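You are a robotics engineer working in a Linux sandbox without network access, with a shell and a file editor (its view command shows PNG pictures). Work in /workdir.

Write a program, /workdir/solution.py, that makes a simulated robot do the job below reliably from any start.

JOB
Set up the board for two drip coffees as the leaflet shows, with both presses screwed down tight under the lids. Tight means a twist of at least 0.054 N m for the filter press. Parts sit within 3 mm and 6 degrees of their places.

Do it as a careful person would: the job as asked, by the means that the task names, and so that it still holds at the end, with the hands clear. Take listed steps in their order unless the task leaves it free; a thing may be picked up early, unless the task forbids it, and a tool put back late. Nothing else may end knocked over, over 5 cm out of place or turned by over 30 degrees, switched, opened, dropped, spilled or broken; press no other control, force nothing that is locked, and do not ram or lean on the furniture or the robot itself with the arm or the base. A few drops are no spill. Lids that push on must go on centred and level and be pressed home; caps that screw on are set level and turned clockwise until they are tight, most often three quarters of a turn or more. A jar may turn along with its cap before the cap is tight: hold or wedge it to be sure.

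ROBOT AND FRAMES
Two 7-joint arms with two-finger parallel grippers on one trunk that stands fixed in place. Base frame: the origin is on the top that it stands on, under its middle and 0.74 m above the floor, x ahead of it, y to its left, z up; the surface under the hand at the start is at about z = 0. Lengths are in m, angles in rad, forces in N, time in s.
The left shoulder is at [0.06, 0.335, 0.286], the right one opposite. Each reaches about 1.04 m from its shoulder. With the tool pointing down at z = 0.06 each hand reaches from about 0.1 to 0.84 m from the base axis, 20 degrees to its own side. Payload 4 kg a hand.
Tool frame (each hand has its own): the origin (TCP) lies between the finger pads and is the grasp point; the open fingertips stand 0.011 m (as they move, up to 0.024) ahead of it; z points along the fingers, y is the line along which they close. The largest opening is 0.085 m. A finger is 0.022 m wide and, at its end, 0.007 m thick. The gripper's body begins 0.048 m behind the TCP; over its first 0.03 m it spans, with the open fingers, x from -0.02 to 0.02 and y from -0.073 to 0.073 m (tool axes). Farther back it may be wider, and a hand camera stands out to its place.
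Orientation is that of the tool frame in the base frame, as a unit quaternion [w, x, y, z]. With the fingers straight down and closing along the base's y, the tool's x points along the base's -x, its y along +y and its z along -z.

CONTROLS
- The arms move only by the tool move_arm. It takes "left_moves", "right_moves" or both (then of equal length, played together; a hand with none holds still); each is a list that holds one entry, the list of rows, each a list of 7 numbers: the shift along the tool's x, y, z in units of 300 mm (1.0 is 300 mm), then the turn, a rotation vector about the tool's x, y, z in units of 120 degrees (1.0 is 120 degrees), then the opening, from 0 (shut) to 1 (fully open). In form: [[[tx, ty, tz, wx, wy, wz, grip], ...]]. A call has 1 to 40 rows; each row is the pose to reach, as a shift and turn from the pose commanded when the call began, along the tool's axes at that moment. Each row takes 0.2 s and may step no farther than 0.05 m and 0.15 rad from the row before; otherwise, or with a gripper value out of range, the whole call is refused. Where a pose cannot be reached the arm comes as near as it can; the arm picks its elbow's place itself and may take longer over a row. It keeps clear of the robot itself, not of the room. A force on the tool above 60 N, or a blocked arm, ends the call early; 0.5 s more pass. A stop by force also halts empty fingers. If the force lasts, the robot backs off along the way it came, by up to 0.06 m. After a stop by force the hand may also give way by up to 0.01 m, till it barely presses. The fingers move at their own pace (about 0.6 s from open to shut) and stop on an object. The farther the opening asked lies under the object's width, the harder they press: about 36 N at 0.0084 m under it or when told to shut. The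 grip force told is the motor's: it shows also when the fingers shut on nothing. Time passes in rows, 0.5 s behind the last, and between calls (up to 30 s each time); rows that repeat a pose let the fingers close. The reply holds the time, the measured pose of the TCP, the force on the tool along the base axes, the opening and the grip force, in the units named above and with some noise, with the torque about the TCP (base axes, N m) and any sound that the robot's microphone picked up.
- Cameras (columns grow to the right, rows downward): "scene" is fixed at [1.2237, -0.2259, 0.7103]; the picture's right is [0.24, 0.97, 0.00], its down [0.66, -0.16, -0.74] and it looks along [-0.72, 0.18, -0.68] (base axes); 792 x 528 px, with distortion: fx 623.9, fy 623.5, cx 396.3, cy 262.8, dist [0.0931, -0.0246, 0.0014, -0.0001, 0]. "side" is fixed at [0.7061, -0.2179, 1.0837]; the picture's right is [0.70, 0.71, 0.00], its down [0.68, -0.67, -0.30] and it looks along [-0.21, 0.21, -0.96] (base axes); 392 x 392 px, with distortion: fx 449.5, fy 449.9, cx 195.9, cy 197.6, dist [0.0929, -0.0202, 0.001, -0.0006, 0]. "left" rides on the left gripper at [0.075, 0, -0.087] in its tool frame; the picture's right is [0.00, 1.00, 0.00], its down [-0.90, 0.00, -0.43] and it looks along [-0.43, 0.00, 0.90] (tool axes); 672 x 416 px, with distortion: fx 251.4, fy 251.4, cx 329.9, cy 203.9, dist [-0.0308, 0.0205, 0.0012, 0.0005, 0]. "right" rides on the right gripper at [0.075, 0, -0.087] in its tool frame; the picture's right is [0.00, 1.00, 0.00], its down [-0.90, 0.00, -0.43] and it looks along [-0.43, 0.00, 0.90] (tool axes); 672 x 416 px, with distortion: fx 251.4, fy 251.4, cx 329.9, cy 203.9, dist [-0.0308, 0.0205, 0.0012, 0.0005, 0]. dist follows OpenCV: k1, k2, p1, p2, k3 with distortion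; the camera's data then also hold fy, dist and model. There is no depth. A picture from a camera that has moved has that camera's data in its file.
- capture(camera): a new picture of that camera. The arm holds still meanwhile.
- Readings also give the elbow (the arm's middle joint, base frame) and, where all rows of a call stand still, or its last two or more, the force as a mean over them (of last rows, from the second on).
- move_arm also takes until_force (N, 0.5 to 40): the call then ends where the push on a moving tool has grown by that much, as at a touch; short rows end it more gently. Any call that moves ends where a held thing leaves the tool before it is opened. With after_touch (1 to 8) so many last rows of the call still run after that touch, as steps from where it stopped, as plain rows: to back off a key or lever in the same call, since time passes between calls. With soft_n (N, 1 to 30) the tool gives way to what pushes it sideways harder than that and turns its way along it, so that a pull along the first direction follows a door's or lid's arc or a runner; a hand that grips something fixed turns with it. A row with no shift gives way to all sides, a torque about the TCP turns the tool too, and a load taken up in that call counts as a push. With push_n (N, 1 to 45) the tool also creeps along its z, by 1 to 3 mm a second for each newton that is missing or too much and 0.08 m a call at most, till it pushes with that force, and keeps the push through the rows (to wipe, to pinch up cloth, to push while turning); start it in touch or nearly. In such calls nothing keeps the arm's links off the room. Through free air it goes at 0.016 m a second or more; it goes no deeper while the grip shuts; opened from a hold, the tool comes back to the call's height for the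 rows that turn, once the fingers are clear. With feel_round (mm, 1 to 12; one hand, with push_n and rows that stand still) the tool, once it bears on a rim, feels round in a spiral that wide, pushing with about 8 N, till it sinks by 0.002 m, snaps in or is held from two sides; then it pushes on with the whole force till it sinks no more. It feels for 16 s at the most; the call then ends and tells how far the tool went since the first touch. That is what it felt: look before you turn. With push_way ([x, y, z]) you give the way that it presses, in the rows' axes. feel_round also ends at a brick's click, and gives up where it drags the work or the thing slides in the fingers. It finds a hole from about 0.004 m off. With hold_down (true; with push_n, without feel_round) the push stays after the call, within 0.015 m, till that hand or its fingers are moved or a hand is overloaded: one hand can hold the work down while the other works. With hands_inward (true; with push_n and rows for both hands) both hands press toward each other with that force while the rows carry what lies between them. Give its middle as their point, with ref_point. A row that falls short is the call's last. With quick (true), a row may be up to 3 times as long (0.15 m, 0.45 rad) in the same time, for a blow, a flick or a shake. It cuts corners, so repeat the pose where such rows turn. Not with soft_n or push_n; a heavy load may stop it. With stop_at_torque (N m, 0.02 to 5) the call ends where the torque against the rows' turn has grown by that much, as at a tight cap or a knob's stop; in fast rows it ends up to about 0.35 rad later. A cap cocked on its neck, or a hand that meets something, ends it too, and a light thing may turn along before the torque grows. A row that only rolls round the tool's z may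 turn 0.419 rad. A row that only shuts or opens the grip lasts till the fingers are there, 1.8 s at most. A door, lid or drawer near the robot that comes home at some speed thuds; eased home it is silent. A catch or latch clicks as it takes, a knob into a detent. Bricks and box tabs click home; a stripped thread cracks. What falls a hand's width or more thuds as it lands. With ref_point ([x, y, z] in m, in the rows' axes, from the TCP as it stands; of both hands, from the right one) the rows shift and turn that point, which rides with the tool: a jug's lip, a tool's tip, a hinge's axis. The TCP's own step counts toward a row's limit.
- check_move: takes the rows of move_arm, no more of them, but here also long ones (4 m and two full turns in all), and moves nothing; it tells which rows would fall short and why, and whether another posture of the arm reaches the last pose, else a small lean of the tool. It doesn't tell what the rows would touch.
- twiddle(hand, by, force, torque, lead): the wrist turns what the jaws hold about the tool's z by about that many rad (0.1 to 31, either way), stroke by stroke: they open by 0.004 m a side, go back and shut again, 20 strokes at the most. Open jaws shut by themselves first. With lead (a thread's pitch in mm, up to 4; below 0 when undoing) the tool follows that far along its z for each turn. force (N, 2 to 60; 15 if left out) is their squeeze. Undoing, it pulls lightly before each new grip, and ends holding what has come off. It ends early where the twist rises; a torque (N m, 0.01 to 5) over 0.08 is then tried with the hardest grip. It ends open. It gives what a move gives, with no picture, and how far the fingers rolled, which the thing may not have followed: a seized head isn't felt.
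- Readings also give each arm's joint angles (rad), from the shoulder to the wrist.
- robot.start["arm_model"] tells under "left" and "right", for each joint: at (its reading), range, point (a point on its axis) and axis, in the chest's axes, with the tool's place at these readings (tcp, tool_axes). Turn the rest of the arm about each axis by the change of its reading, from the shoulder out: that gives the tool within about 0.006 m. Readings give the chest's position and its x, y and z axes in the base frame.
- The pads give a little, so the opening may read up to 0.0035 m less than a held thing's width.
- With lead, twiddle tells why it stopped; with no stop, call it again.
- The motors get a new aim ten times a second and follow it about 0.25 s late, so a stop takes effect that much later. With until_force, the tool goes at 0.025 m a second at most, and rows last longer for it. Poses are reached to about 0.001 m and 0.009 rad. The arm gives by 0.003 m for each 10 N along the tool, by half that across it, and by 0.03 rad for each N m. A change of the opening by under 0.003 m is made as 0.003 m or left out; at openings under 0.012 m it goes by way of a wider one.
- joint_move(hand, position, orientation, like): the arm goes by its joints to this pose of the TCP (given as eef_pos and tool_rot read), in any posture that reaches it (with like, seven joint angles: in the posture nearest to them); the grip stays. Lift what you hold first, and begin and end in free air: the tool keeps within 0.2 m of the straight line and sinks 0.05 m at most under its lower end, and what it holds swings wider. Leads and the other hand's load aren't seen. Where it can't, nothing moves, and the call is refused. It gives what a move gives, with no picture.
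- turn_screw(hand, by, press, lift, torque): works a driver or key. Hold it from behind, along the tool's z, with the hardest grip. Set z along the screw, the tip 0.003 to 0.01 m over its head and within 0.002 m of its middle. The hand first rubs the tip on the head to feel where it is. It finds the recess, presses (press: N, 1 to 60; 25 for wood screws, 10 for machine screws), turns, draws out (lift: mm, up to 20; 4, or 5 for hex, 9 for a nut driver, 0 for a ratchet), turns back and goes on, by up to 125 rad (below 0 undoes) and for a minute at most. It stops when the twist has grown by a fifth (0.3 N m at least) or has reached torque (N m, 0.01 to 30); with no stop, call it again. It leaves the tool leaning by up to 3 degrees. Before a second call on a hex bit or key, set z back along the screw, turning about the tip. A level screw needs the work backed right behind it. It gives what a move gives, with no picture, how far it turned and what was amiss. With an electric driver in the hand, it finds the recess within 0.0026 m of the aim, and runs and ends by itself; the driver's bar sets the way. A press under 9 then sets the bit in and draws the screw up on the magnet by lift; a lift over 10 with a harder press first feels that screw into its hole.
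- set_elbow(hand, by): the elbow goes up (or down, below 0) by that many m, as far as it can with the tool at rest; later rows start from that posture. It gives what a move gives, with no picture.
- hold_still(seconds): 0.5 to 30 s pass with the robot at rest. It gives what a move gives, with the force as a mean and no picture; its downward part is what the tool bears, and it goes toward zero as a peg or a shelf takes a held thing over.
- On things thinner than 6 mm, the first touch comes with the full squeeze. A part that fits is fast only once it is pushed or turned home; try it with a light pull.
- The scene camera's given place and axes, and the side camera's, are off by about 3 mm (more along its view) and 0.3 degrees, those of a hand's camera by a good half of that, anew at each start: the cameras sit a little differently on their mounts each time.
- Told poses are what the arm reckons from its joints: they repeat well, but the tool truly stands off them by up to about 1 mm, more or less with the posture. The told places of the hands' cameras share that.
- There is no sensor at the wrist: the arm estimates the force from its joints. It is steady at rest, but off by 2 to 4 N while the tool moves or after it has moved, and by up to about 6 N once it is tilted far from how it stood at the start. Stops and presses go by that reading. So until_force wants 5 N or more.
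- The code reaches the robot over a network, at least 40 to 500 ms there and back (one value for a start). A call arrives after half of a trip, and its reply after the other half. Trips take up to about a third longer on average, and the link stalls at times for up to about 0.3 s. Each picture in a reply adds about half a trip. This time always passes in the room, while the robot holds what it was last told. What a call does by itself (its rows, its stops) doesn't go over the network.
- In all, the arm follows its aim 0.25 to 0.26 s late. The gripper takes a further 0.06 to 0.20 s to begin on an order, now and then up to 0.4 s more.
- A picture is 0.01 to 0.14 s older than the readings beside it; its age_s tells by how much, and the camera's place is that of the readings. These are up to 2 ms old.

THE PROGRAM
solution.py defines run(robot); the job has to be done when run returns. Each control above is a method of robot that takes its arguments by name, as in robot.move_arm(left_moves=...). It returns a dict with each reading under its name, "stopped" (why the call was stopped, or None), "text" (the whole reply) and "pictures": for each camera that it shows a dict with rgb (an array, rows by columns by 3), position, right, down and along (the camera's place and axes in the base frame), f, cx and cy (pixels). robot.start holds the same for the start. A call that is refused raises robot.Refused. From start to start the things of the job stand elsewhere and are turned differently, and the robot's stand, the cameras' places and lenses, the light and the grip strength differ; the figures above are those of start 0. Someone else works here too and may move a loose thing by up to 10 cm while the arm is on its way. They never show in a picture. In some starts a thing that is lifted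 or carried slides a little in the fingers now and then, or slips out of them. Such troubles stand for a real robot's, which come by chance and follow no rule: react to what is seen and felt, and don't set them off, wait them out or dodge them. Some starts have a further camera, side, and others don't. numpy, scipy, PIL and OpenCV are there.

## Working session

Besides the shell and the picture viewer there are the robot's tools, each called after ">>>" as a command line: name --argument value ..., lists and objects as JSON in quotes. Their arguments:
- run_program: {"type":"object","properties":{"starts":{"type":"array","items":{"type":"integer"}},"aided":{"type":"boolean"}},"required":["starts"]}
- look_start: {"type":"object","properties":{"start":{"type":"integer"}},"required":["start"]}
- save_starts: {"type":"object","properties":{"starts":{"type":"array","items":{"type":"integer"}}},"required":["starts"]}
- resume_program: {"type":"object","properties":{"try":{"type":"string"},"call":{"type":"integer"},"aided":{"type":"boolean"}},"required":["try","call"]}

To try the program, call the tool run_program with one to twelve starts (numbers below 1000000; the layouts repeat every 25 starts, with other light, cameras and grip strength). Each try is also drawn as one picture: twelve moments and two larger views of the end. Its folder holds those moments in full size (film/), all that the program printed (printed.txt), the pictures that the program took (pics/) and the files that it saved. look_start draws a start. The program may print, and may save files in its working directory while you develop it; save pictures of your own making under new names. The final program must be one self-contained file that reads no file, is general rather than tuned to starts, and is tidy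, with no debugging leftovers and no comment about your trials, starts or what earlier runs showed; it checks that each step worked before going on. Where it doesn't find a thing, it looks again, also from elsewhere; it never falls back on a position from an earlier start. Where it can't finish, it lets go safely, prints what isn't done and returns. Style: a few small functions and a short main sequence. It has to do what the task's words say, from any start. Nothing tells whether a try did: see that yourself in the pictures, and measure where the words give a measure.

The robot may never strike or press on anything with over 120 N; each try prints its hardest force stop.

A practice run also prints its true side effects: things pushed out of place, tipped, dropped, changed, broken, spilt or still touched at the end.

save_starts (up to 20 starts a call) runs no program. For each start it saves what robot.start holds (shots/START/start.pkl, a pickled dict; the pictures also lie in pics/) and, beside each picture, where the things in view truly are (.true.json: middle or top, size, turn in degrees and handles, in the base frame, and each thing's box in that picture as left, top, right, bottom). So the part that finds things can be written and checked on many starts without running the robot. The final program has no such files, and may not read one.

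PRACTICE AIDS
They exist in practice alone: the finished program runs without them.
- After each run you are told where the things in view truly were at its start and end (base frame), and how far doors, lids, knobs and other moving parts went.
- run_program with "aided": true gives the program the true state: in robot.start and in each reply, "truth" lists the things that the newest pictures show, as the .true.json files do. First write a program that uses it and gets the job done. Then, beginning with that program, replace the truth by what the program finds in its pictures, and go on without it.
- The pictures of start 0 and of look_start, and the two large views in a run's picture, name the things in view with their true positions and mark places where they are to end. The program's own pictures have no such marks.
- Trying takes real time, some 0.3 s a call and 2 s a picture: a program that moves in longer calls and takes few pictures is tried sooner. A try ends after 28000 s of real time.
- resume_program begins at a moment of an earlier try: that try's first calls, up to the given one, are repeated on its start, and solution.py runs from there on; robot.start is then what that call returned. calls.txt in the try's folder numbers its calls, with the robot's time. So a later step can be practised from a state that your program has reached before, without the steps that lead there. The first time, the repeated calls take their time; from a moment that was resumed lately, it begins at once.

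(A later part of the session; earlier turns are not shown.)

```bash
cd /workdir && ls && cat mk.sh && wc -l dev/p*.py && cat dev/p0_head.py dev/p1_geom.py
```

```text
dev
dev_v1
dev_v2
lay.py
log.pkl
mk.sh
mk_truth.sh
pics
runs
shots
solution.py
start0
v
cd /workdir; cat dev/p0_head.py dev/p1_geom.py dev/p2_vision.py dev/p3_arm.py dev/p4_skills.py dev/p9_dev.py > solution.py; python3 -c "import ast;ast.parse(open('/workdir/solution.py').read())"; python3 -m pyflakes solution.py 2>/dev/null | head
   77 dev/p0_head.py
  127 dev/p1_geom.py
   37 dev/p2_truth.py
  202 dev/p2_vision.py
  247 dev/p3_arm.py
  398 dev/p4_skills.py
   29 dev/p9_dev.py
 1117 total
"""Set up the board for two drip coffees: tin, glasses, plates, chambers, presses, lids.

A pose is [x, y, z, heading, tilt]: the fingers close level and across the heading, the
hand camera stands out along it, and the tool leans from the vertical towards it by tilt.
Lengths are in m and angles in rad.
"""
from collections import namedtuple
from contextlib import suppress
from dataclasses import dataclass, field
from functools import cached_property

import cv2
import numpy as np
from scipy.optimize import least_squares
from scipy.spatial.transform import Rotation

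# width: between the pads; tips: lowest fingertip height over the part's foot; seat: height
# of its foot once assembled; match: least ring score from afar; shade: range of its top's log
# brightness against the table; rings: (radius, height) of the edges that show from above.
Kind = namedtuple("Kind", "radius height width tips seat match shade rings")
KINDS = {
    "tin": Kind(0.024, 0.046, 0.048, 0.026, 0.012, 0.77, (-0.15, 2), [(0.024, 0.046)]),
    "glass": Kind(0.029, 0.072, 0.057, 0.046, 0.012, 0.66, (-0.3, 0.35), [(0.0274, 0.072)]),
    "plate": Kind(0.038, 0.018, 0.058, 0.009, 0.078, 0.63, (-0.4, 2), [(0.0382, 0.008), (0.0278, 0.0175)]),
    "chamber": Kind(0.037, 0.055, 0.051, 0.035, 0.086, 0.75, (-4, -0.55), [(0.0243, 0.055)]),
    "press": Kind(0.022, 0.045, 0.016, 0.035, 0.1075, 0.56, (-0.3, 2), [(0.0222, 0.002), (0.007, 0.045)]),
    "lid": Kind(0.028, 0.033, 0.015, 0.023, 0.136, 0.6, (-1.2, 0.05), [(0.0282, 0.007), (0.007, 0.033)]),
}
STEPS = [("tin", 0)] + [(name, slot) for name in list(KINDS)[1:] for slot in (-1, 1)]
BOARD = np.array([0.135, 0.05, 0.02])      # half length, half width, top
PITCH = 0.085                              # from recess to recess
RECESS = [(0.0253, 0)]                     # its edge, as a ring
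LEAFLET = np.array([0.21, 0.097, 0.265])   # half length, half depth, top
SLOPE = np.radians(60)                     # of the leaflet's sheet
HANDLE_AXIS, HANDLE_TOP = 0.041, 0.047     # over the chamber's foot
KNOB_TOP = 0.149                           # of a press that is screwed down
THREAD = 8 * np.pi                         # turn of a press from its first bite to its stop
LEAD = 0.001                               # its way down in one full turn

SHOULDERS = {"left": np.array([0.06, 0.33, 0.286]), "right": np.array([0.06, -0.33, 0.286])}
UPPER_ARM, FOREARM, HAND = 0.4208, 0.3143, 0.3095
SPAN = (0.255, 0.728)                      # from shoulder to wrist
JOINT_LIMITS = np.array([(-2.8, -0.18, 0.28, -2, -1.95, -2.1), (2.8, 2.0, 2.5, 2, 1.95, 2.1)])
STIFFNESS = 2000                           # N/m along the tool
FULL_OPENING = 0.085
LENS, SIGHT = np.array([0.075, 0, -0.087]), np.array([-0.43, 0, 0.9])   # hand camera, tool frame
HOVER = 0.09
ASIDE = 0.06                               # the hand draws back so far to look straight down
RIM_GRIP = 0.1675                          # TCP height on a press's knob, fingertips over the rim
TILTS = np.radians([0, 10, 20, 30, 38, 45, 51, 57, -10, -20, -30])
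UP = np.array([0, 0, 1.0, 0, 0])
TURN = np.array([0, 0, 0, 1.0, 0])
# The robot's post, pole and arm columns as upright cylinders: x, y, z, radius, half height.
TRUNK = ([(0, 0, 0, 0.055, 0.09), (0.045, 0, 0, 0.035, 0.09), (-0.06, 0, 0, 0.04, 0.09)]
         + [(0.018 - 0.23 * z, 0, z, 0.024, 0.03) for z in np.arange(0.11, 0.8, 0.06)]
         + [(x, y, 0, 0.06, 0.36) for x, y, _ in SHOULDERS.values()])
Sighting = namedtuple("Sighting", "name foot weight eye")


class Trouble(Exception):
    """A step did not work out."""


@dataclass(eq=False)
class Part:
    name: str
    foot: np.ndarray
    yaw: float = 0.0
    slot: int = None                       # the recess it is assembled in, if any
    turned: float = 0.0                    # how far a press has been screwed in
    tight: bool = False

    @property
    def kind(self):
        return KINDS[self.name]


# ---------------------------------------------------------------- geometry

def wrap(angle, period=2 * np.pi):
    return (angle + period / 2) % period - period / 2


def direction(angle):
    return np.stack([np.cos(angle), np.sin(angle), np.zeros_like(angle)], -1)


def on_table(place, points):
    """Points given in the frame [x, y, yaw] of a thing on the table, in the base frame."""
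    place, points = np.asarray(place, float)[..., None, :], np.asarray(points, float)
    along, across = direction(place[..., 2]), direction(place[..., 2] + np.pi / 2)
    return place * [1, 1, 0] + points[:, :1] * along + points[:, 1:2] * across + points * [0, 0, 1]


def tool_axes(poses):
    """The tool's x, y and z as the columns of a matrix for each pose."""
    ahead, tilt, up = direction(poses[..., 3]), poses[..., 4:5], UP[:3]
    x, z = ahead * np.cos(tilt) + up * np.sin(tilt), ahead * np.sin(tilt) - up * np.cos(tilt)
    return np.stack([x, np.cross(z, x), z], -1)


def backed_off(poses, by):
    out = np.array(poses, float)
    out[..., :3] -= by * tool_axes(out)[..., 2]
    return out


def finger_lead(opening):
    """How far the fingertips stand ahead of the TCP."""
    return np.sqrt(0.057 ** 2 - ((opening - 0.0118) / 2) ** 2) - 0.0327


def to_polar(side, poses):
    """Azimuth, radius and height of the wrist from the shoulder, relative heading, tilt."""
    x, y, z = np.moveaxis(backed_off(poses, HAND)[..., :3] - SHOULDERS[side], -1, 0)
    azimuth = np.arctan2(y, x)
    return np.stack([azimuth, np.hypot(x, y), z, wrap(poses[..., 3] - azimuth), poses[..., 4]], -1)


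def from_polar(side, polar):
    azimuth, radius, z, turn, tilt = np.moveaxis(np.asarray(polar, float), -1, 0)
    x, y, shoulder_z = SHOULDERS[side]
    wrist = [x + radius * np.cos(azimuth), y + radius * np.sin(azimuth), shoulder_z + z]
    return backed_off(np.stack(wrist + [azimuth + turn, tilt], -1), -HAND)


def within_span(polar):
    """Polar poses with the radius cut to what the arm spans without leaning backwards."""
    polar = np.array(polar)
    z = polar[:, 2]
    near, far, upright = np.sqrt(np.maximum(
        [(SPAN[0] + 0.001) ** 2 - z ** 2, (SPAN[1] - 0.001) ** 2 - z ** 2, FOREARM ** 2 - (z - 0.415) ** 2], 0))
    polar[:, 1] = np.clip(polar[:, 1], np.maximum(near, upright - 0.07), far)
    return polar


def posture(side, poses):
    """Joint angles for poses, with the elbow up: the third joint stays at zero and is left out."""
    azimuth, radius, z = to_polar(side, poses)[:, :3].T
    cosine = (radius ** 2 + z ** 2 - UPPER_ARM ** 2 - FOREARM ** 2) / (2 * UPPER_ARM * FOREARM)
    elbow = np.arccos(np.clip(cosine, -1, 1))
    shoulder = np.arctan2(radius, z) - np.arctan2(FOREARM * np.sin(elbow), UPPER_ARM + FOREARM * np.cos(elbow))
    forearm = Rotation.from_euler("ZY", np.c_[azimuth, shoulder + elbow])
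    wrist = (forearm.inv() * Rotation.from_matrix(tool_axes(poses) * [-1, -1, 1])).as_euler("ZYZ")
    flipped = abs(wrist[:, 0]) > np.pi / 2
    wrist[flipped] = wrap(wrist[flipped] * [1, -1, 1] + [np.pi, 0, np.pi])
    return np.c_[azimuth, shoulder, elbow, wrist]


def limbs(side, joints):
    """Elbow, wrist, TCP and the tool's axes for joint angles."""
    upper_arm = Rotation.from_euler("ZY", joints[:, :2])
    forearm = upper_arm * Rotation.from_euler("Y", joints[:, 2:3])
    axes = (forearm * Rotation.from_euler("ZYZ", joints[:, 3:])).as_matrix() * [-1, -1, 1]
    elbow = SHOULDERS[side] + upper_arm.apply([0, 0, UPPER_ARM])
    wrist = elbow + forearm.apply([0, 0, FOREARM])
    return elbow, wrist, wrist + HAND * axes[:, :, 2], axes


def hand_balls(opening):
    """Balls (x, y, z, radius) in the tool frame that cover fingers, links, body and camera."""
    tip, pad, link = finger_lead(opening), opening / 2 + 0.006, 0.042 + 0.27 * opening
    balls = [(x, s * pad, tip - z, 0.008)
             for s in (-1, 1) for x in (-0.005, 0.005) for z in (0.008, 0.022)]
    balls += [(0, s * (pad + 0.004), tip - 0.04, 0.016) for s in (-1, 1)]
    balls += [(0, s * (link - 0.005), z, 0.021) for s in (-1, 1) for z in (-0.05, -0.075)]
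    balls += [(0, 0, -0.075, 0.03), (0.07, 0, -0.1, 0.026), (-0.035, 0, -0.1, 0.028)]
    balls += [(0.055, y, -0.15, 0.028) for y in (-0.028, 0.028)]
    balls += [(0, 0, z, 0.05) for z in np.linspace(-0.125, -HAND, 4)]
    return np.array(balls)


def arm_balls(side, joints, balls):
    """Centres and radii in the base frame of the hand's balls, followed by the arm's."""
    elbow, wrist, tcp, axes = limbs(side, joints)
    hand = tcp[:, None] + balls[:, :3] @ axes.transpose(0, 2, 1)
    links = [SHOULDERS[side] + t * (elbow - SHOULDERS[side]) for t in (0.55, 0.7, 0.85, 1)]
    links += [elbow + t * (wrist - elbow) for t in (0.25, 0.5, 0.75)]
    return np.hstack([hand, np.stack(links, 1)]), np.r_[balls[:, 3], [0.05] * len(links)]


def faces(place, normals, offsets):
    """The planes of a convex block that stands at [x, y, yaw], as rows of normal and offset."""
    normals = on_table([0, 0, place[2]], normals)
    return np.c_[normals, offsets + normals[:, :2] @ place[:2]]


def grasp_poses(part, foot, headings, tilt, tips):
    """Poses that hold a part standing at foot, with the lowest finger corner at tips."""
    poses = np.stack(np.broadcast_arrays(*foot, headings, tilt), -1).astype(float)
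    axes = tool_axes(poses)
    corner = 0.011 * np.clip(poses[..., 4:5] / 0.8, -1, 1)
    poses[..., :3] += corner * axes[..., 0] - finger_lead(part.kind.width) * axes[..., 2]
    poses[..., 2] += tips + (0.011 - abs(corner[..., 0])) * abs(np.sin(poses[..., 4]))
    return poses


def tip_height(part, headings):
    """A chamber is held above its handles unless they point along the fingers' gap."""
    if part.name != "chamber":
        return np.full(np.shape(headings), part.kind.tips)
    return np.where(abs(wrap(headings - part.yaw, np.pi)) < 0.45, part.kind.tips, HANDLE_TOP)
```

```bash
cd /workdir && cat dev/p2_vision.py
```

```text
# ---------------------------------------------------------------- seeing

class View:
    """A picture as log brightness and redness, with its camera moved by a known error."""

    def __init__(self, picture, mount=np.zeros(6)):
        self.picture = picture
        axes = np.array([picture["right"], picture["down"], picture["along"]]).T
        self.position = picture["position"] + axes @ mount[:3]
        self.axes = axes @ Rotation.from_rotvec(mount[3:]).as_matrix()

    @cached_property
    def image(self):
        red, green, blue = cv2.split(np.log(np.float32(self.picture["rgb"]) + 12))
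        return cv2.merge([(red + green + blue) / 3, red - green])

    def pixels(self, points):
        x, y, z = np.moveaxis((points - self.position) @ self.axes, -1, 0)
        x, y = x / np.maximum(z, 1e-3), y / np.maximum(z, 1e-3)
        camera, r = self.picture, np.minimum(x * x + y * y, 2.6)
        k1, k2, p1, p2, k3 = camera.get("dist", np.zeros(5))
        scale = 1 + r * (k1 + r * (k2 + r * k3)) + 2 * np.clip(p1 * y + p2 * x, -0.1, 0.1)
        return np.stack([camera["cx"] + camera["f"] * (x * scale + p2 * r),
                         camera["cy"] + camera.get("fy", camera["f"]) * (y * scale + p1 * r)], -1)

    def plan(self, points):
        """The picture at a grid of points; NaN where it doesn't show them."""
        return cv2.remap(self.image, np.float32(self.pixels(points)), None, cv2.INTER_LINEAR,
                         borderValue=(np.nan, np.nan))


def grid(centre, reach, step):
    """A level square of points; x grows with the column and y with the row."""
    marks = step * np.arange(-round(reach / step), round(reach / step) + 1)
    return np.stack(np.broadcast_arrays(marks, marks[:, None], 0), -1) + centre


def frame(left, right, low, high, gap):
    """Pairs of points along a rectangle's sides: those within it, then those around it."""
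    pairs = []
    for inset in (gap, -gap):
        pairs.append([(x, y) for x in np.linspace(left, right, 7)[1:-1] for y in (low + inset, high - inset)]
                     + [(x, y) for y in np.linspace(low, high, 5)[1:-1] for x in (left + inset, right - inset)])
    return np.array(pairs)


def board_outline(gap):
    x, y, z = BOARD
    return np.insert(frame(-x, x, -y, y, gap), 2, z, axis=2)


def leaflet_outline(gap):
    """The pale sheet against the room, and against the dark plan view printed on it."""
    sheet = np.hstack([frame(-LEAFLET[0], LEAFLET[0], 0, 0.3, min(gap, 0.012)),
                       frame(0.01, 0.193, 0.013, 0.079, min(gap, 0.007))[::-1]])
    sheet[1, :16] = frame(-LEAFLET[0], LEAFLET[0], 0, 0.3, gap)[1]
    return sheet @ [(1, 0, 0), (0, np.cos(SLOPE), np.sin(SLOPE))] + [0, -LEAFLET[1], 0.003]


def search(views, outline, channels):
    """The place [x, y, yaw] where an outline stands out most in brightness and redness."""
    places = np.mgrid[0:1:0.025, -0.6:0.6:0.025, -np.pi:np.pi:np.pi / 12].reshape(3, -1).T
    steps = np.mgrid[-1:2, -1:2, -5:6:5].reshape(3, -1).T
    for gap in 0.03 * 0.7 ** np.arange(7):
        points = np.float32(on_table(places, outline(gap).reshape(-1, 3)))
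        score = 0
        for view in views:
            seen = np.vstack([view.plan(part) for part in np.array_split(points, 4)]) @ channels
            score += np.nan_to_num(np.clip(np.subtract(*np.hsplit(seen, 2)), -1, 1)).mean(1)
        best = places[np.argsort(-score)[:600]]
        places = np.unique((best[:, None] + steps * gap / 3).reshape(-1, 3), axis=0)
    return best[0]


def find_leaflet(views):
    return search(views, leaflet_outline, np.float32([2.5, 2.5]))


def find_board(views):
    return search(views, board_outline, np.float32([0, 1.6]))


def ring_map(view, rings, centre, reach, step):
    """For a thing at each point of a grid: how well edges run along its rings, up to 1."""
    maps = []
    for radius, height in rings:
        margin, point = round(radius / step) + 4, centre + [0, 0, height]
        pixel = max(step, np.linalg.norm(point - view.position) / view.picture["f"])
        plan = view.plan(grid(point, (round(reach / step) + margin) * step, step)) * np.float32([1, 2])
        plan = cv2.GaussianBlur(plan, (0, 0), 0.6 * pixel / step)
        down, right = (np.nan_to_num(np.gradient(plan, axis=axis)) * (pixel / step) for axis in (0, 1))
        edges = ((right + 1j * down) ** 2).sum(-1) / ((right ** 2 + down ** 2).sum(-1) + 0.03 ** 2)
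        spokes = grid(0, margin * step, step) @ [1, 1j, 0]
        band = np.exp(-0.5 * ((abs(spokes) - radius) / (0.9 * pixel)) ** 2)
        kernel = band * np.exp(2j * np.angle(spokes)) / band.sum()
        pair = (np.float32(np.dstack([a.real, a.imag])) for a in (edges, kernel))
        maps.append(cv2.matchTemplate(*pair, cv2.TM_CCORR))
    return np.average(maps, 0, np.sqrt(rings)[:, 0])


def centred(view, ring, foot):
    """The place near foot about which the picture of a ring is most alike all the way round."""
    radii = ring[0] + np.linspace(-0.0018, 0.0018, 13)
    spokes = radii[:, None, None] * direction(np.linspace(0, 2 * np.pi, 90, endpoint=False)) + [0, 0, ring[1]]
    for reach in (0.0024, 0.0005):
        feet = grid(foot, reach, reach / 5).reshape(-1, 3)
        plans = view.plan(feet[:, None] + spokes.reshape(-1, 3)).reshape(len(feet), len(radii), -1, 2)
        slopes = np.nan_to_num(np.tanh((plans[:, 2:] - plans[:, :-2]) * [5, 10]))
        foot = feet[(slopes.mean(2) ** 2).sum((1, 2)).argmax()]
    return foot


def locate(view, rings, guess, reach):
    """The foot of the thing with these rings within reach of the guess; None if it isn't there."""
    scores = ring_map(view, rings, guess, reach, 0.001)
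    LAST.append(scores.max())
    if scores.max() > 0.5:
        return centred(view, rings[0], grid(guess, reach, 0.001).reshape(-1, 3)[scores.argmax()])
LAST=[]


def handle_yaw(view, foot):
    """The direction in which a chamber's two dark handles stand out from it."""
    yaws = np.arange(0, np.pi, 0.005)
    spokes = direction(yaws[:, None, None] + [[0], [np.pi]])
    axis = foot + spokes * np.linspace(0.029, 0.036, 8)[:, None] + [0, 0, HANDLE_AXIS]
    across = np.cross(spokes, axis - view.position)
    across /= np.linalg.norm(across, axis=-1, keepdims=True)
    outer, inner = (np.array([view.plan((axis + side * across).reshape(len(yaws), -1, 3))[..., 0]
                              for side in (-offset, offset)]) for offset in (0.005, 0.003))
    edges = np.nan_to_num(np.tanh(2 * (outer - inner))).reshape(2, len(yaws), 2, -1).mean(-1)
    return yaws[(edges.min(0) + edges.mean(0)).sum(-1).argmax()]


def sight(view, part, reach):
    """Note where the part stands in the view."""
    foot = locate(view, part.kind.rings, part.foot, reach)
    if foot is None:
        raise Trouble(f"a {part.name} is not where it was")
    part.foot = foot
    if part.name == "chamber":
        part.yaw = handle_yaw(view, foot)


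def sight_seat(view, table, slot):
    """The middle of what takes the next part in a slot: the recess, or the rim on top."""
    if rim := table.rim(slot):
        sight(view, rim, 0.02)
        return rim.foot * [1, 1, 0]
    seen = locate(view, RECESS, table.recess(slot) + [0, 0, BOARD[2]], 0.02)
    if seen is None:
        raise Trouble("the board is not where it was")
    return seen * [1, 1, 0]


def sightings(view):
    """All that looks like a loose part in one view, by its rings and the colour of its top."""
    centre = view.position - view.axes[:, 2] * view.position[2] / view.axes[2, 2]
    points = grid(centre, 0.4, 0.002)
    for name, kind in KINDS.items():
        scores = ring_map(view, kind.rings, centre, 0.4, 0.002)
        peaks = (scores > kind.match) & (scores == cv2.dilate(scores, np.ones((15, 15))))
        radius, height = kind.rings[-1]
        for foot, score in zip(points[peaks], scores[peaks]):
            top, around = (np.nanmedian(view.plan(grid(foot + [0, 0, z], reach, reach / 5)), (0, 1))
                           for reach, z in ((0.55 * radius, height), (0.08, 0)))
            shade, redness = top - around
            if kind.shade[0] < shade < kind.shade[1] and redness < (0.12 if name == "glass" else 0.42):
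                yield Sighting(name, foot, score - kind.match + 0.1, view.position)


def add_parts(table, seen):
    """Give the table the parts that it lacks, first those that most sightings agree on."""
    while seen := [s for s in seen if table.lacks(s.name) and table.could_show(s)]:
        groups = [[o for o in seen if o.name == s.name and np.linalg.norm(o.foot - s.foot) < 0.01] for s in seen]
        best = max(groups, key=lambda group: sum(s.weight for s in group))
        table.parts.append(Part(best[0].name, np.mean([s.foot for s in best], 0) * [1, 1, 0]))
        table.parts[-1].support=sum(s.weight for s in best)


def fit_mount(pictures, board):
    """The hand camera's error and the board's place that explain the recesses in the pictures."""
    recesses = np.array([(slot * PITCH, 0, BOARD[2]) for slot in (-1, 0, 1)])

    def misses(values, marks):
        pixels = [View(picture, values[:6]).pixels(on_table(values[6:], recess[None])) - pixel
                  for picture, recess, pixel in marks]
        return np.r_[np.ravel(pixels) / 0.4, values[:6] / [0.002, 0.002, 0.004, 0.003, 0.003, 0.003]]

    values = np.r_[np.zeros(6), board]
    for reach in (0.02, 0.004, 0.003):
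        marks = [(view.picture, recess, view.pixels(seen))
                 for view in (View(picture, values[:6]) for picture in pictures)
                 for recess, guess in zip(recesses, on_table(values[6:], recesses))
                 if (seen := locate(view, RECESS, guess, reach)) is not None]
        if len(marks) < 10:
            raise Trouble("the board's recesses are not in sight")
        values = least_squares(misses, values, args=(marks,), loss="soft_l1", x_scale=0.001).x
    print("marks", len(marks), np.abs(misses(values, marks)).mean().round(2), (values[:6] * 1000).round(1))
    return values[:6], values[6:]
```

```bash
cd /workdir && cat dev/p3_arm.py
```

```text
# ---------------------------------------------------------------- the table and the arms

@dataclass
class Table:
    """Where things stand, as last seen. Board and leaflet are placed by [x, y, yaw]."""
    leaflet: np.ndarray
    board: np.ndarray
    free_points: list
    parts: list = field(default_factory=list)

    def recess(self, slot):
        return on_table(self.board, [(slot * PITCH, 0, 0)])[0]

    def stack(self, slot):
        return sorted((p for p in self.parts if p.slot == slot), key=lambda p: p.kind.seat)

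    def rim(self, slot):
        """The topmost part in a slot, but for a press, which sits inside its chamber."""
        return next((p for p in self.stack(slot)[::-1] if p.name != "press"), None)

    def top(self, slot):
        rim = self.rim(slot)
        return rim.foot[2] + rim.kind.height if rim else BOARD[2]

    def loose(self, name=None):
        return [p for p in self.parts if p.slot is None and name in (None, p.name)]

    def lacks(self, name):
        return sum(p.name == name for p in self.parts) < sum(step[0] == name for step in STEPS)

    def could_show(self, sighting):
        """Whether a part has room there, and nothing known lies in the line of sight."""
        top = sighting.foot + [0, 0, KINDS[sighting.name].rings[0][1]]
        sight_line = top + np.linspace(-top[2], 0.4, 60)[:, None] * (sighting.eye - top) / (sighting.eye - top)[2]
        back_wall = self.walls()[2]
        return (self.gap(sighting.foot, 0.015) > 0 and self.gap(sight_line, 0).min() > -0.005
                and back_wall[:3] @ sighting.foot < back_wall[3])

    def move_board(self, place):
        """Note a new place for the board and all on it; its ends keep their nearest sense."""
        turn = wrap(place[2] - self.board[2], np.pi)
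        self.board = np.r_[place[:2], self.board[2] + turn]
        for part in self.parts:
            if part.slot is not None:
                part.foot[:2], part.yaw = self.recess(part.slot)[:2], part.yaw + turn

    def blocks(self):
        """The board and the wedge of the leaflet, each as its planes."""
        sides = [(1, 0, 0), (-1, 0, 0), (0, 1, 0)]
        slope = (0, -np.sin(SLOPE), np.cos(SLOPE))
        reach = [*LEAFLET[[0, 0, 1, 2]], LEAFLET[1] * np.sin(SLOPE) + 0.002]
        return [faces(self.board, sides + [(0, -1, 0), (0, 0, 1)], BOARD[[0, 0, 1, 1, 2]]),
                faces(self.leaflet, sides + [(0, 0, 1), slope], reach)]

    def walls(self):
        """Where walls may be: behind the leaflet, and past the outermost things at both ends."""
        along = (np.array(self.free_points) - self.leaflet * [1, 1, 0]) @ direction(self.leaflet[2])
        ends = [max(along.max(), LEAFLET[0]) + 0.125, max(-along.min(), LEAFLET[0]) + 0.125]
        return faces(self.leaflet, [(1, 0, 0), (-1, 0, 0), (0, 1, 0)], ends + [0.13])

    def gap(self, centres, radii, more=(), skip=None):
        """The gap between each ball and the nearest thing, but for parts that stand at skip."""
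        parts = [p for p in self.parts if skip is None or np.hypot(*(p.foot - skip)[:2]) > 0.02]
        posts = np.array(TRUNK + list(more) + [(*p.foot, p.kind.radius, p.kind.height) for p in parts])
        x, y, z = np.moveaxis(centres[..., None, :] - posts[:, :3], -1, 0)
        gap = np.maximum(np.hypot(x, y) - posts[:, 3], abs(z) - posts[:, 4]).min(-1)
        for planes in self.blocks():
            gap = np.minimum(gap, (centres @ planes[:, :3].T - planes[:, 3]).max(-1))
        return gap - radii


class Arm:
    """One arm: its moves, its grip and its camera. The other arm rests while it works."""

    def __init__(self, robot, side, table):
        self.robot, self.side, self.table = robot, side, table
        self.reply = robot.start
        self.aim = self.pose()             # the pose last commanded, which rows start from
        self.opening = FULL_OPENING
        self.other = self.rest_pose = self.load = None
        self.resting = False
        self.load_offset = np.zeros(3)     # the held part's foot in the tool frame
        self.load_tilt = 0.0               # the tool's tilt at which that part is upright
        self.mount = np.zeros(6)           # the camera's error: shift and turn in its own axes

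    def reading(self, name):
        return np.array(self.reply[f"{self.side}_{name}"])

    def pose(self):
        axes = Rotation.from_quat(np.roll(self.reading("tool_rot"), -1)).as_matrix()
        heading = np.arctan2(axes[0, 1], -axes[1, 1])
        return np.r_[self.reading("eef_pos"), heading, np.arctan2(axes[:, 2] @ direction(heading), -axes[2, 2])]

    def azimuth(self, point):
        x, y = np.moveaxis(np.asarray(point)[..., :2] - SHOULDERS[self.side][:2], -1, 0)
        return np.arctan2(y, x)

    def rows(self, poses):
        axes = tool_axes(self.aim)
        turns = Rotation.from_matrix(axes.T @ tool_axes(poses)).as_rotvec() / np.radians(120)
        grip = np.full(len(poses), self.opening / FULL_OPENING)
        return {f"{self.side}_moves": [np.c_[(poses[:, :3] - self.aim[:3]) @ axes / 0.3, turns, grip].tolist()]}

    def move(self, path, step=0.045, **options):
        """Take the tool straight through one pose or several. Tell whether it got to the end."""
        self.resting = False
        path = np.vstack([self.aim, path])
        path[:, 3] = np.unwrap(path[:, 3])
        change = np.diff(path, axis=0)
        turns = np.linalg.norm(change[:, 3:], axis=1)
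        length = np.r_[0, np.maximum(np.linalg.norm(change[:, :3], axis=1) / step, turns / 0.125).cumsum()]
        marks = np.linspace(0, length[-1], int(length[-1]) + 2)[1:]
        poses = np.stack([np.interp(marks, length, column) for column in path.T], 1)
        for part in np.array_split(poses, -(-len(poses) // (40 if turns.sum() < 2.9 else 22))):
            self.reply = self.robot.move_arm(**self.rows(part), **options)
            if "commanded pose is now the measured one" in self.reply["text"]:
                self.aim = self.pose()
                return False
            if self.reply["stopped"]:
                line = np.linspace(self.aim, part[-1], 1000)
                miss = line - self.pose()
                self.aim = line[(np.linalg.norm(miss[:, :3], axis=1) + 0.02 * abs(wrap(miss[:, 3]))).argmin()]
                return False
            self.aim = part[-1]
        return True

    def go(self, path, **options):
        if not self.move(path, **options):
            raise Trouble(f"the {self.side} arm was stopped on its way")

    def swing(self, joints):
        """Go to a posture by the joints, which keeps the elbow up."""
        _, _, (tcp,), (axes,) = limbs(self.side, joints[None])
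        mirror = np.sign(SHOULDERS[self.side][1])
        like = np.insert(joints * [-mirror, 1, 1, mirror, 1, mirror], 2, 0)
        orientation = np.roll(Rotation.from_matrix(axes).as_quat(), 1)
        self.reply = self.robot.joint_move(hand=self.side, position=tcp.tolist(),
                                           orientation=orientation.tolist(), like=like.tolist())
        self.aim, self.resting = self.pose(), False
        if self.reply["stopped"]:
            raise Trouble(f"the {self.side} arm was stopped on its way")

    def grip(self, opening):
        self.opening = opening
        self.reply = self.robot.move_arm(**self.rows(self.aim[None]))

    def holds(self, part):
        return abs(self.reading("gripper_width") - part.kind.width) < 0.003

    def balls(self):
        if self.load is None:
            return hand_balls(self.opening)
        kind = self.load.kind
        middle = self.load_offset + tool_axes(np.r_[0, 0, 0, 0, self.load_tilt])[2] * kind.height / 2
        return np.vstack([hand_balls(kind.width), [*middle, np.hypot(kind.radius, kind.height / 2)]])

    def room(self, joints, balls, skip=None):
        """The least gap around hand and arm in each posture; negative where it can't be taken."""
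        other = []
        if self.other.rest_pose is not None:
            other_joints = posture(self.other.side, self.other.rest_pose[None])
            (centres,), radii = arm_balls(self.other.side, other_joints, hand_balls(FULL_OPENING)[-8:])
            other = np.c_[centres, radii + 0.02, radii + 0.02]
        able = ((joints > JOINT_LIMITS[0]) & (joints < JOINT_LIMITS[1])).all(1)
        room = np.full(len(joints), -1.0)
        if able.any():
            centres, radii = arm_balls(self.side, joints[able], balls)
            walls = self.table.walls()
            to_walls = (walls[:, 3] - centres[:, :len(balls)] @ walls[:, :3].T).min(-1) - balls[:, 3]
            room[able] = np.c_[self.table.gap(centres, radii, other, skip), to_walls].min(1)
        return room

    def rank(self, ways, costs, balls, skip=None):
        """Those ways (a few poses each) that are free, with their costs, the best first."""
        room = self.room(posture(self.side, ways.reshape(-1, 5)), balls, skip).reshape(len(ways), -1).min(1)
        costs = costs + 60 * np.maximum(0.02 - room, 0)
        return [(costs[i], ways[i]) for i in np.argsort(costs) if room[i] > 0.004]

    def route(self, goal):
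        """Up, round the shoulder and down, as low and as straight as leaves room."""
        ends, balls = np.array([self.aim, goal]), self.balls()
        polar = to_polar(self.side, ends)
        enough = min(0.03, self.room(posture(self.side, ends), balls).min() - 0.003)
        best, best_room = None, min(0.008, enough)
        for radius in (None, 0.4, 0.3, 0.2):
            for height in (0.18, 0.24, 0.3, 0.36, 0.42):
                tops = polar + np.maximum(height - ends[:, 2:3], 0) * UP
                up, down = (from_polar(self.side, within_span(np.linspace(*leg, 10))) for leg in zip(polar, tops))
                level = height + HAND - SHOULDERS[self.side][2]
                tucked = [(azimuth, radius, level, turn, 0) for azimuth, _, _, turn, _ in polar if radius]
                vias = posture(self.side, from_polar(self.side, within_span([tops[0], *tucked, tops[1]])))
                sweep = np.linspace(vias[:-1], vias[1:], 30).reshape(-1, 6)
                room = self.room(np.vstack([posture(self.side, np.vstack([up, down])), sweep]), balls).min()
                if room > best_room:
                    best, best_room = (up, vias, down[::-1]), room
                if room >= enough:
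                    return best
        return best

    def follow(self, up, vias, down):
        if np.ptp(up, axis=0).max() > 0.004:
            self.go(up)
        for first, last in zip(vias, vias[1:]):
            for joints in np.linspace(first, last, int(np.linalg.norm((last - first)[:5]) / 1.1) + 2)[1:]:
                self.swing(joints)
        self.aim = down[0]
        if np.ptp(down, axis=0).max() > 0:
            self.go(down)

    def hop(self, goal):
        """Go straight to a pose nearby, if the way is free. Tell whether it was."""
        line = np.linspace(self.aim, goal + TURN * (self.aim[3] + wrap(goal[3] - self.aim[3]) - goal[3]), 16)
        if np.linalg.norm((goal - self.aim)[:3]) > 0.1 or self.room(posture(self.side, line), self.balls()).min() < 0.008:
            return False
        self.go(goal)
        return True

    def travel(self, ranked):
        """Go to the first pose of the best way that can be followed, and return that way."""
        if self.other.rest_pose is not None:
            self.other.rest()
        for _, way in ranked[:12]:
            try:
                if not self.hop(way[0]):
                    if not (route := self.route(way[0])):
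                        continue
                    self.follow(*route)
                if not self.robot.check_move(**self.rows(way)).get(f"{self.side} hand would fall short"):
                    return way
            except self.robot.Refused as refusal:
                print("REFUSED", refusal)
        raise Trouble(f"the {self.side} arm finds no way")

    def unfold(self):
        """Turn the camera outwards, so that the wrist can roll either way, and go to rest."""
        position = self.pose()[:3] * [1, 1, 0] + [0, 0, 0.36]
        self.swing(posture(self.side, np.r_[position, self.azimuth(position), 0][None])[0])
        self.rest()

    def rest(self):
        """Wait high up, clear of the table and of the other arm."""
        if not self.resting:
            poses = from_polar(self.side, [(a, 0.27, 0.58, 0, np.pi / 2) for a in np.linspace(-0.9, 0.9, 13)])
            self.rest_pose = self.travel(self.rank(poses[:, None], abs(wrap(poses[:, 3])), self.balls()))[0]
            self.resting = True
```

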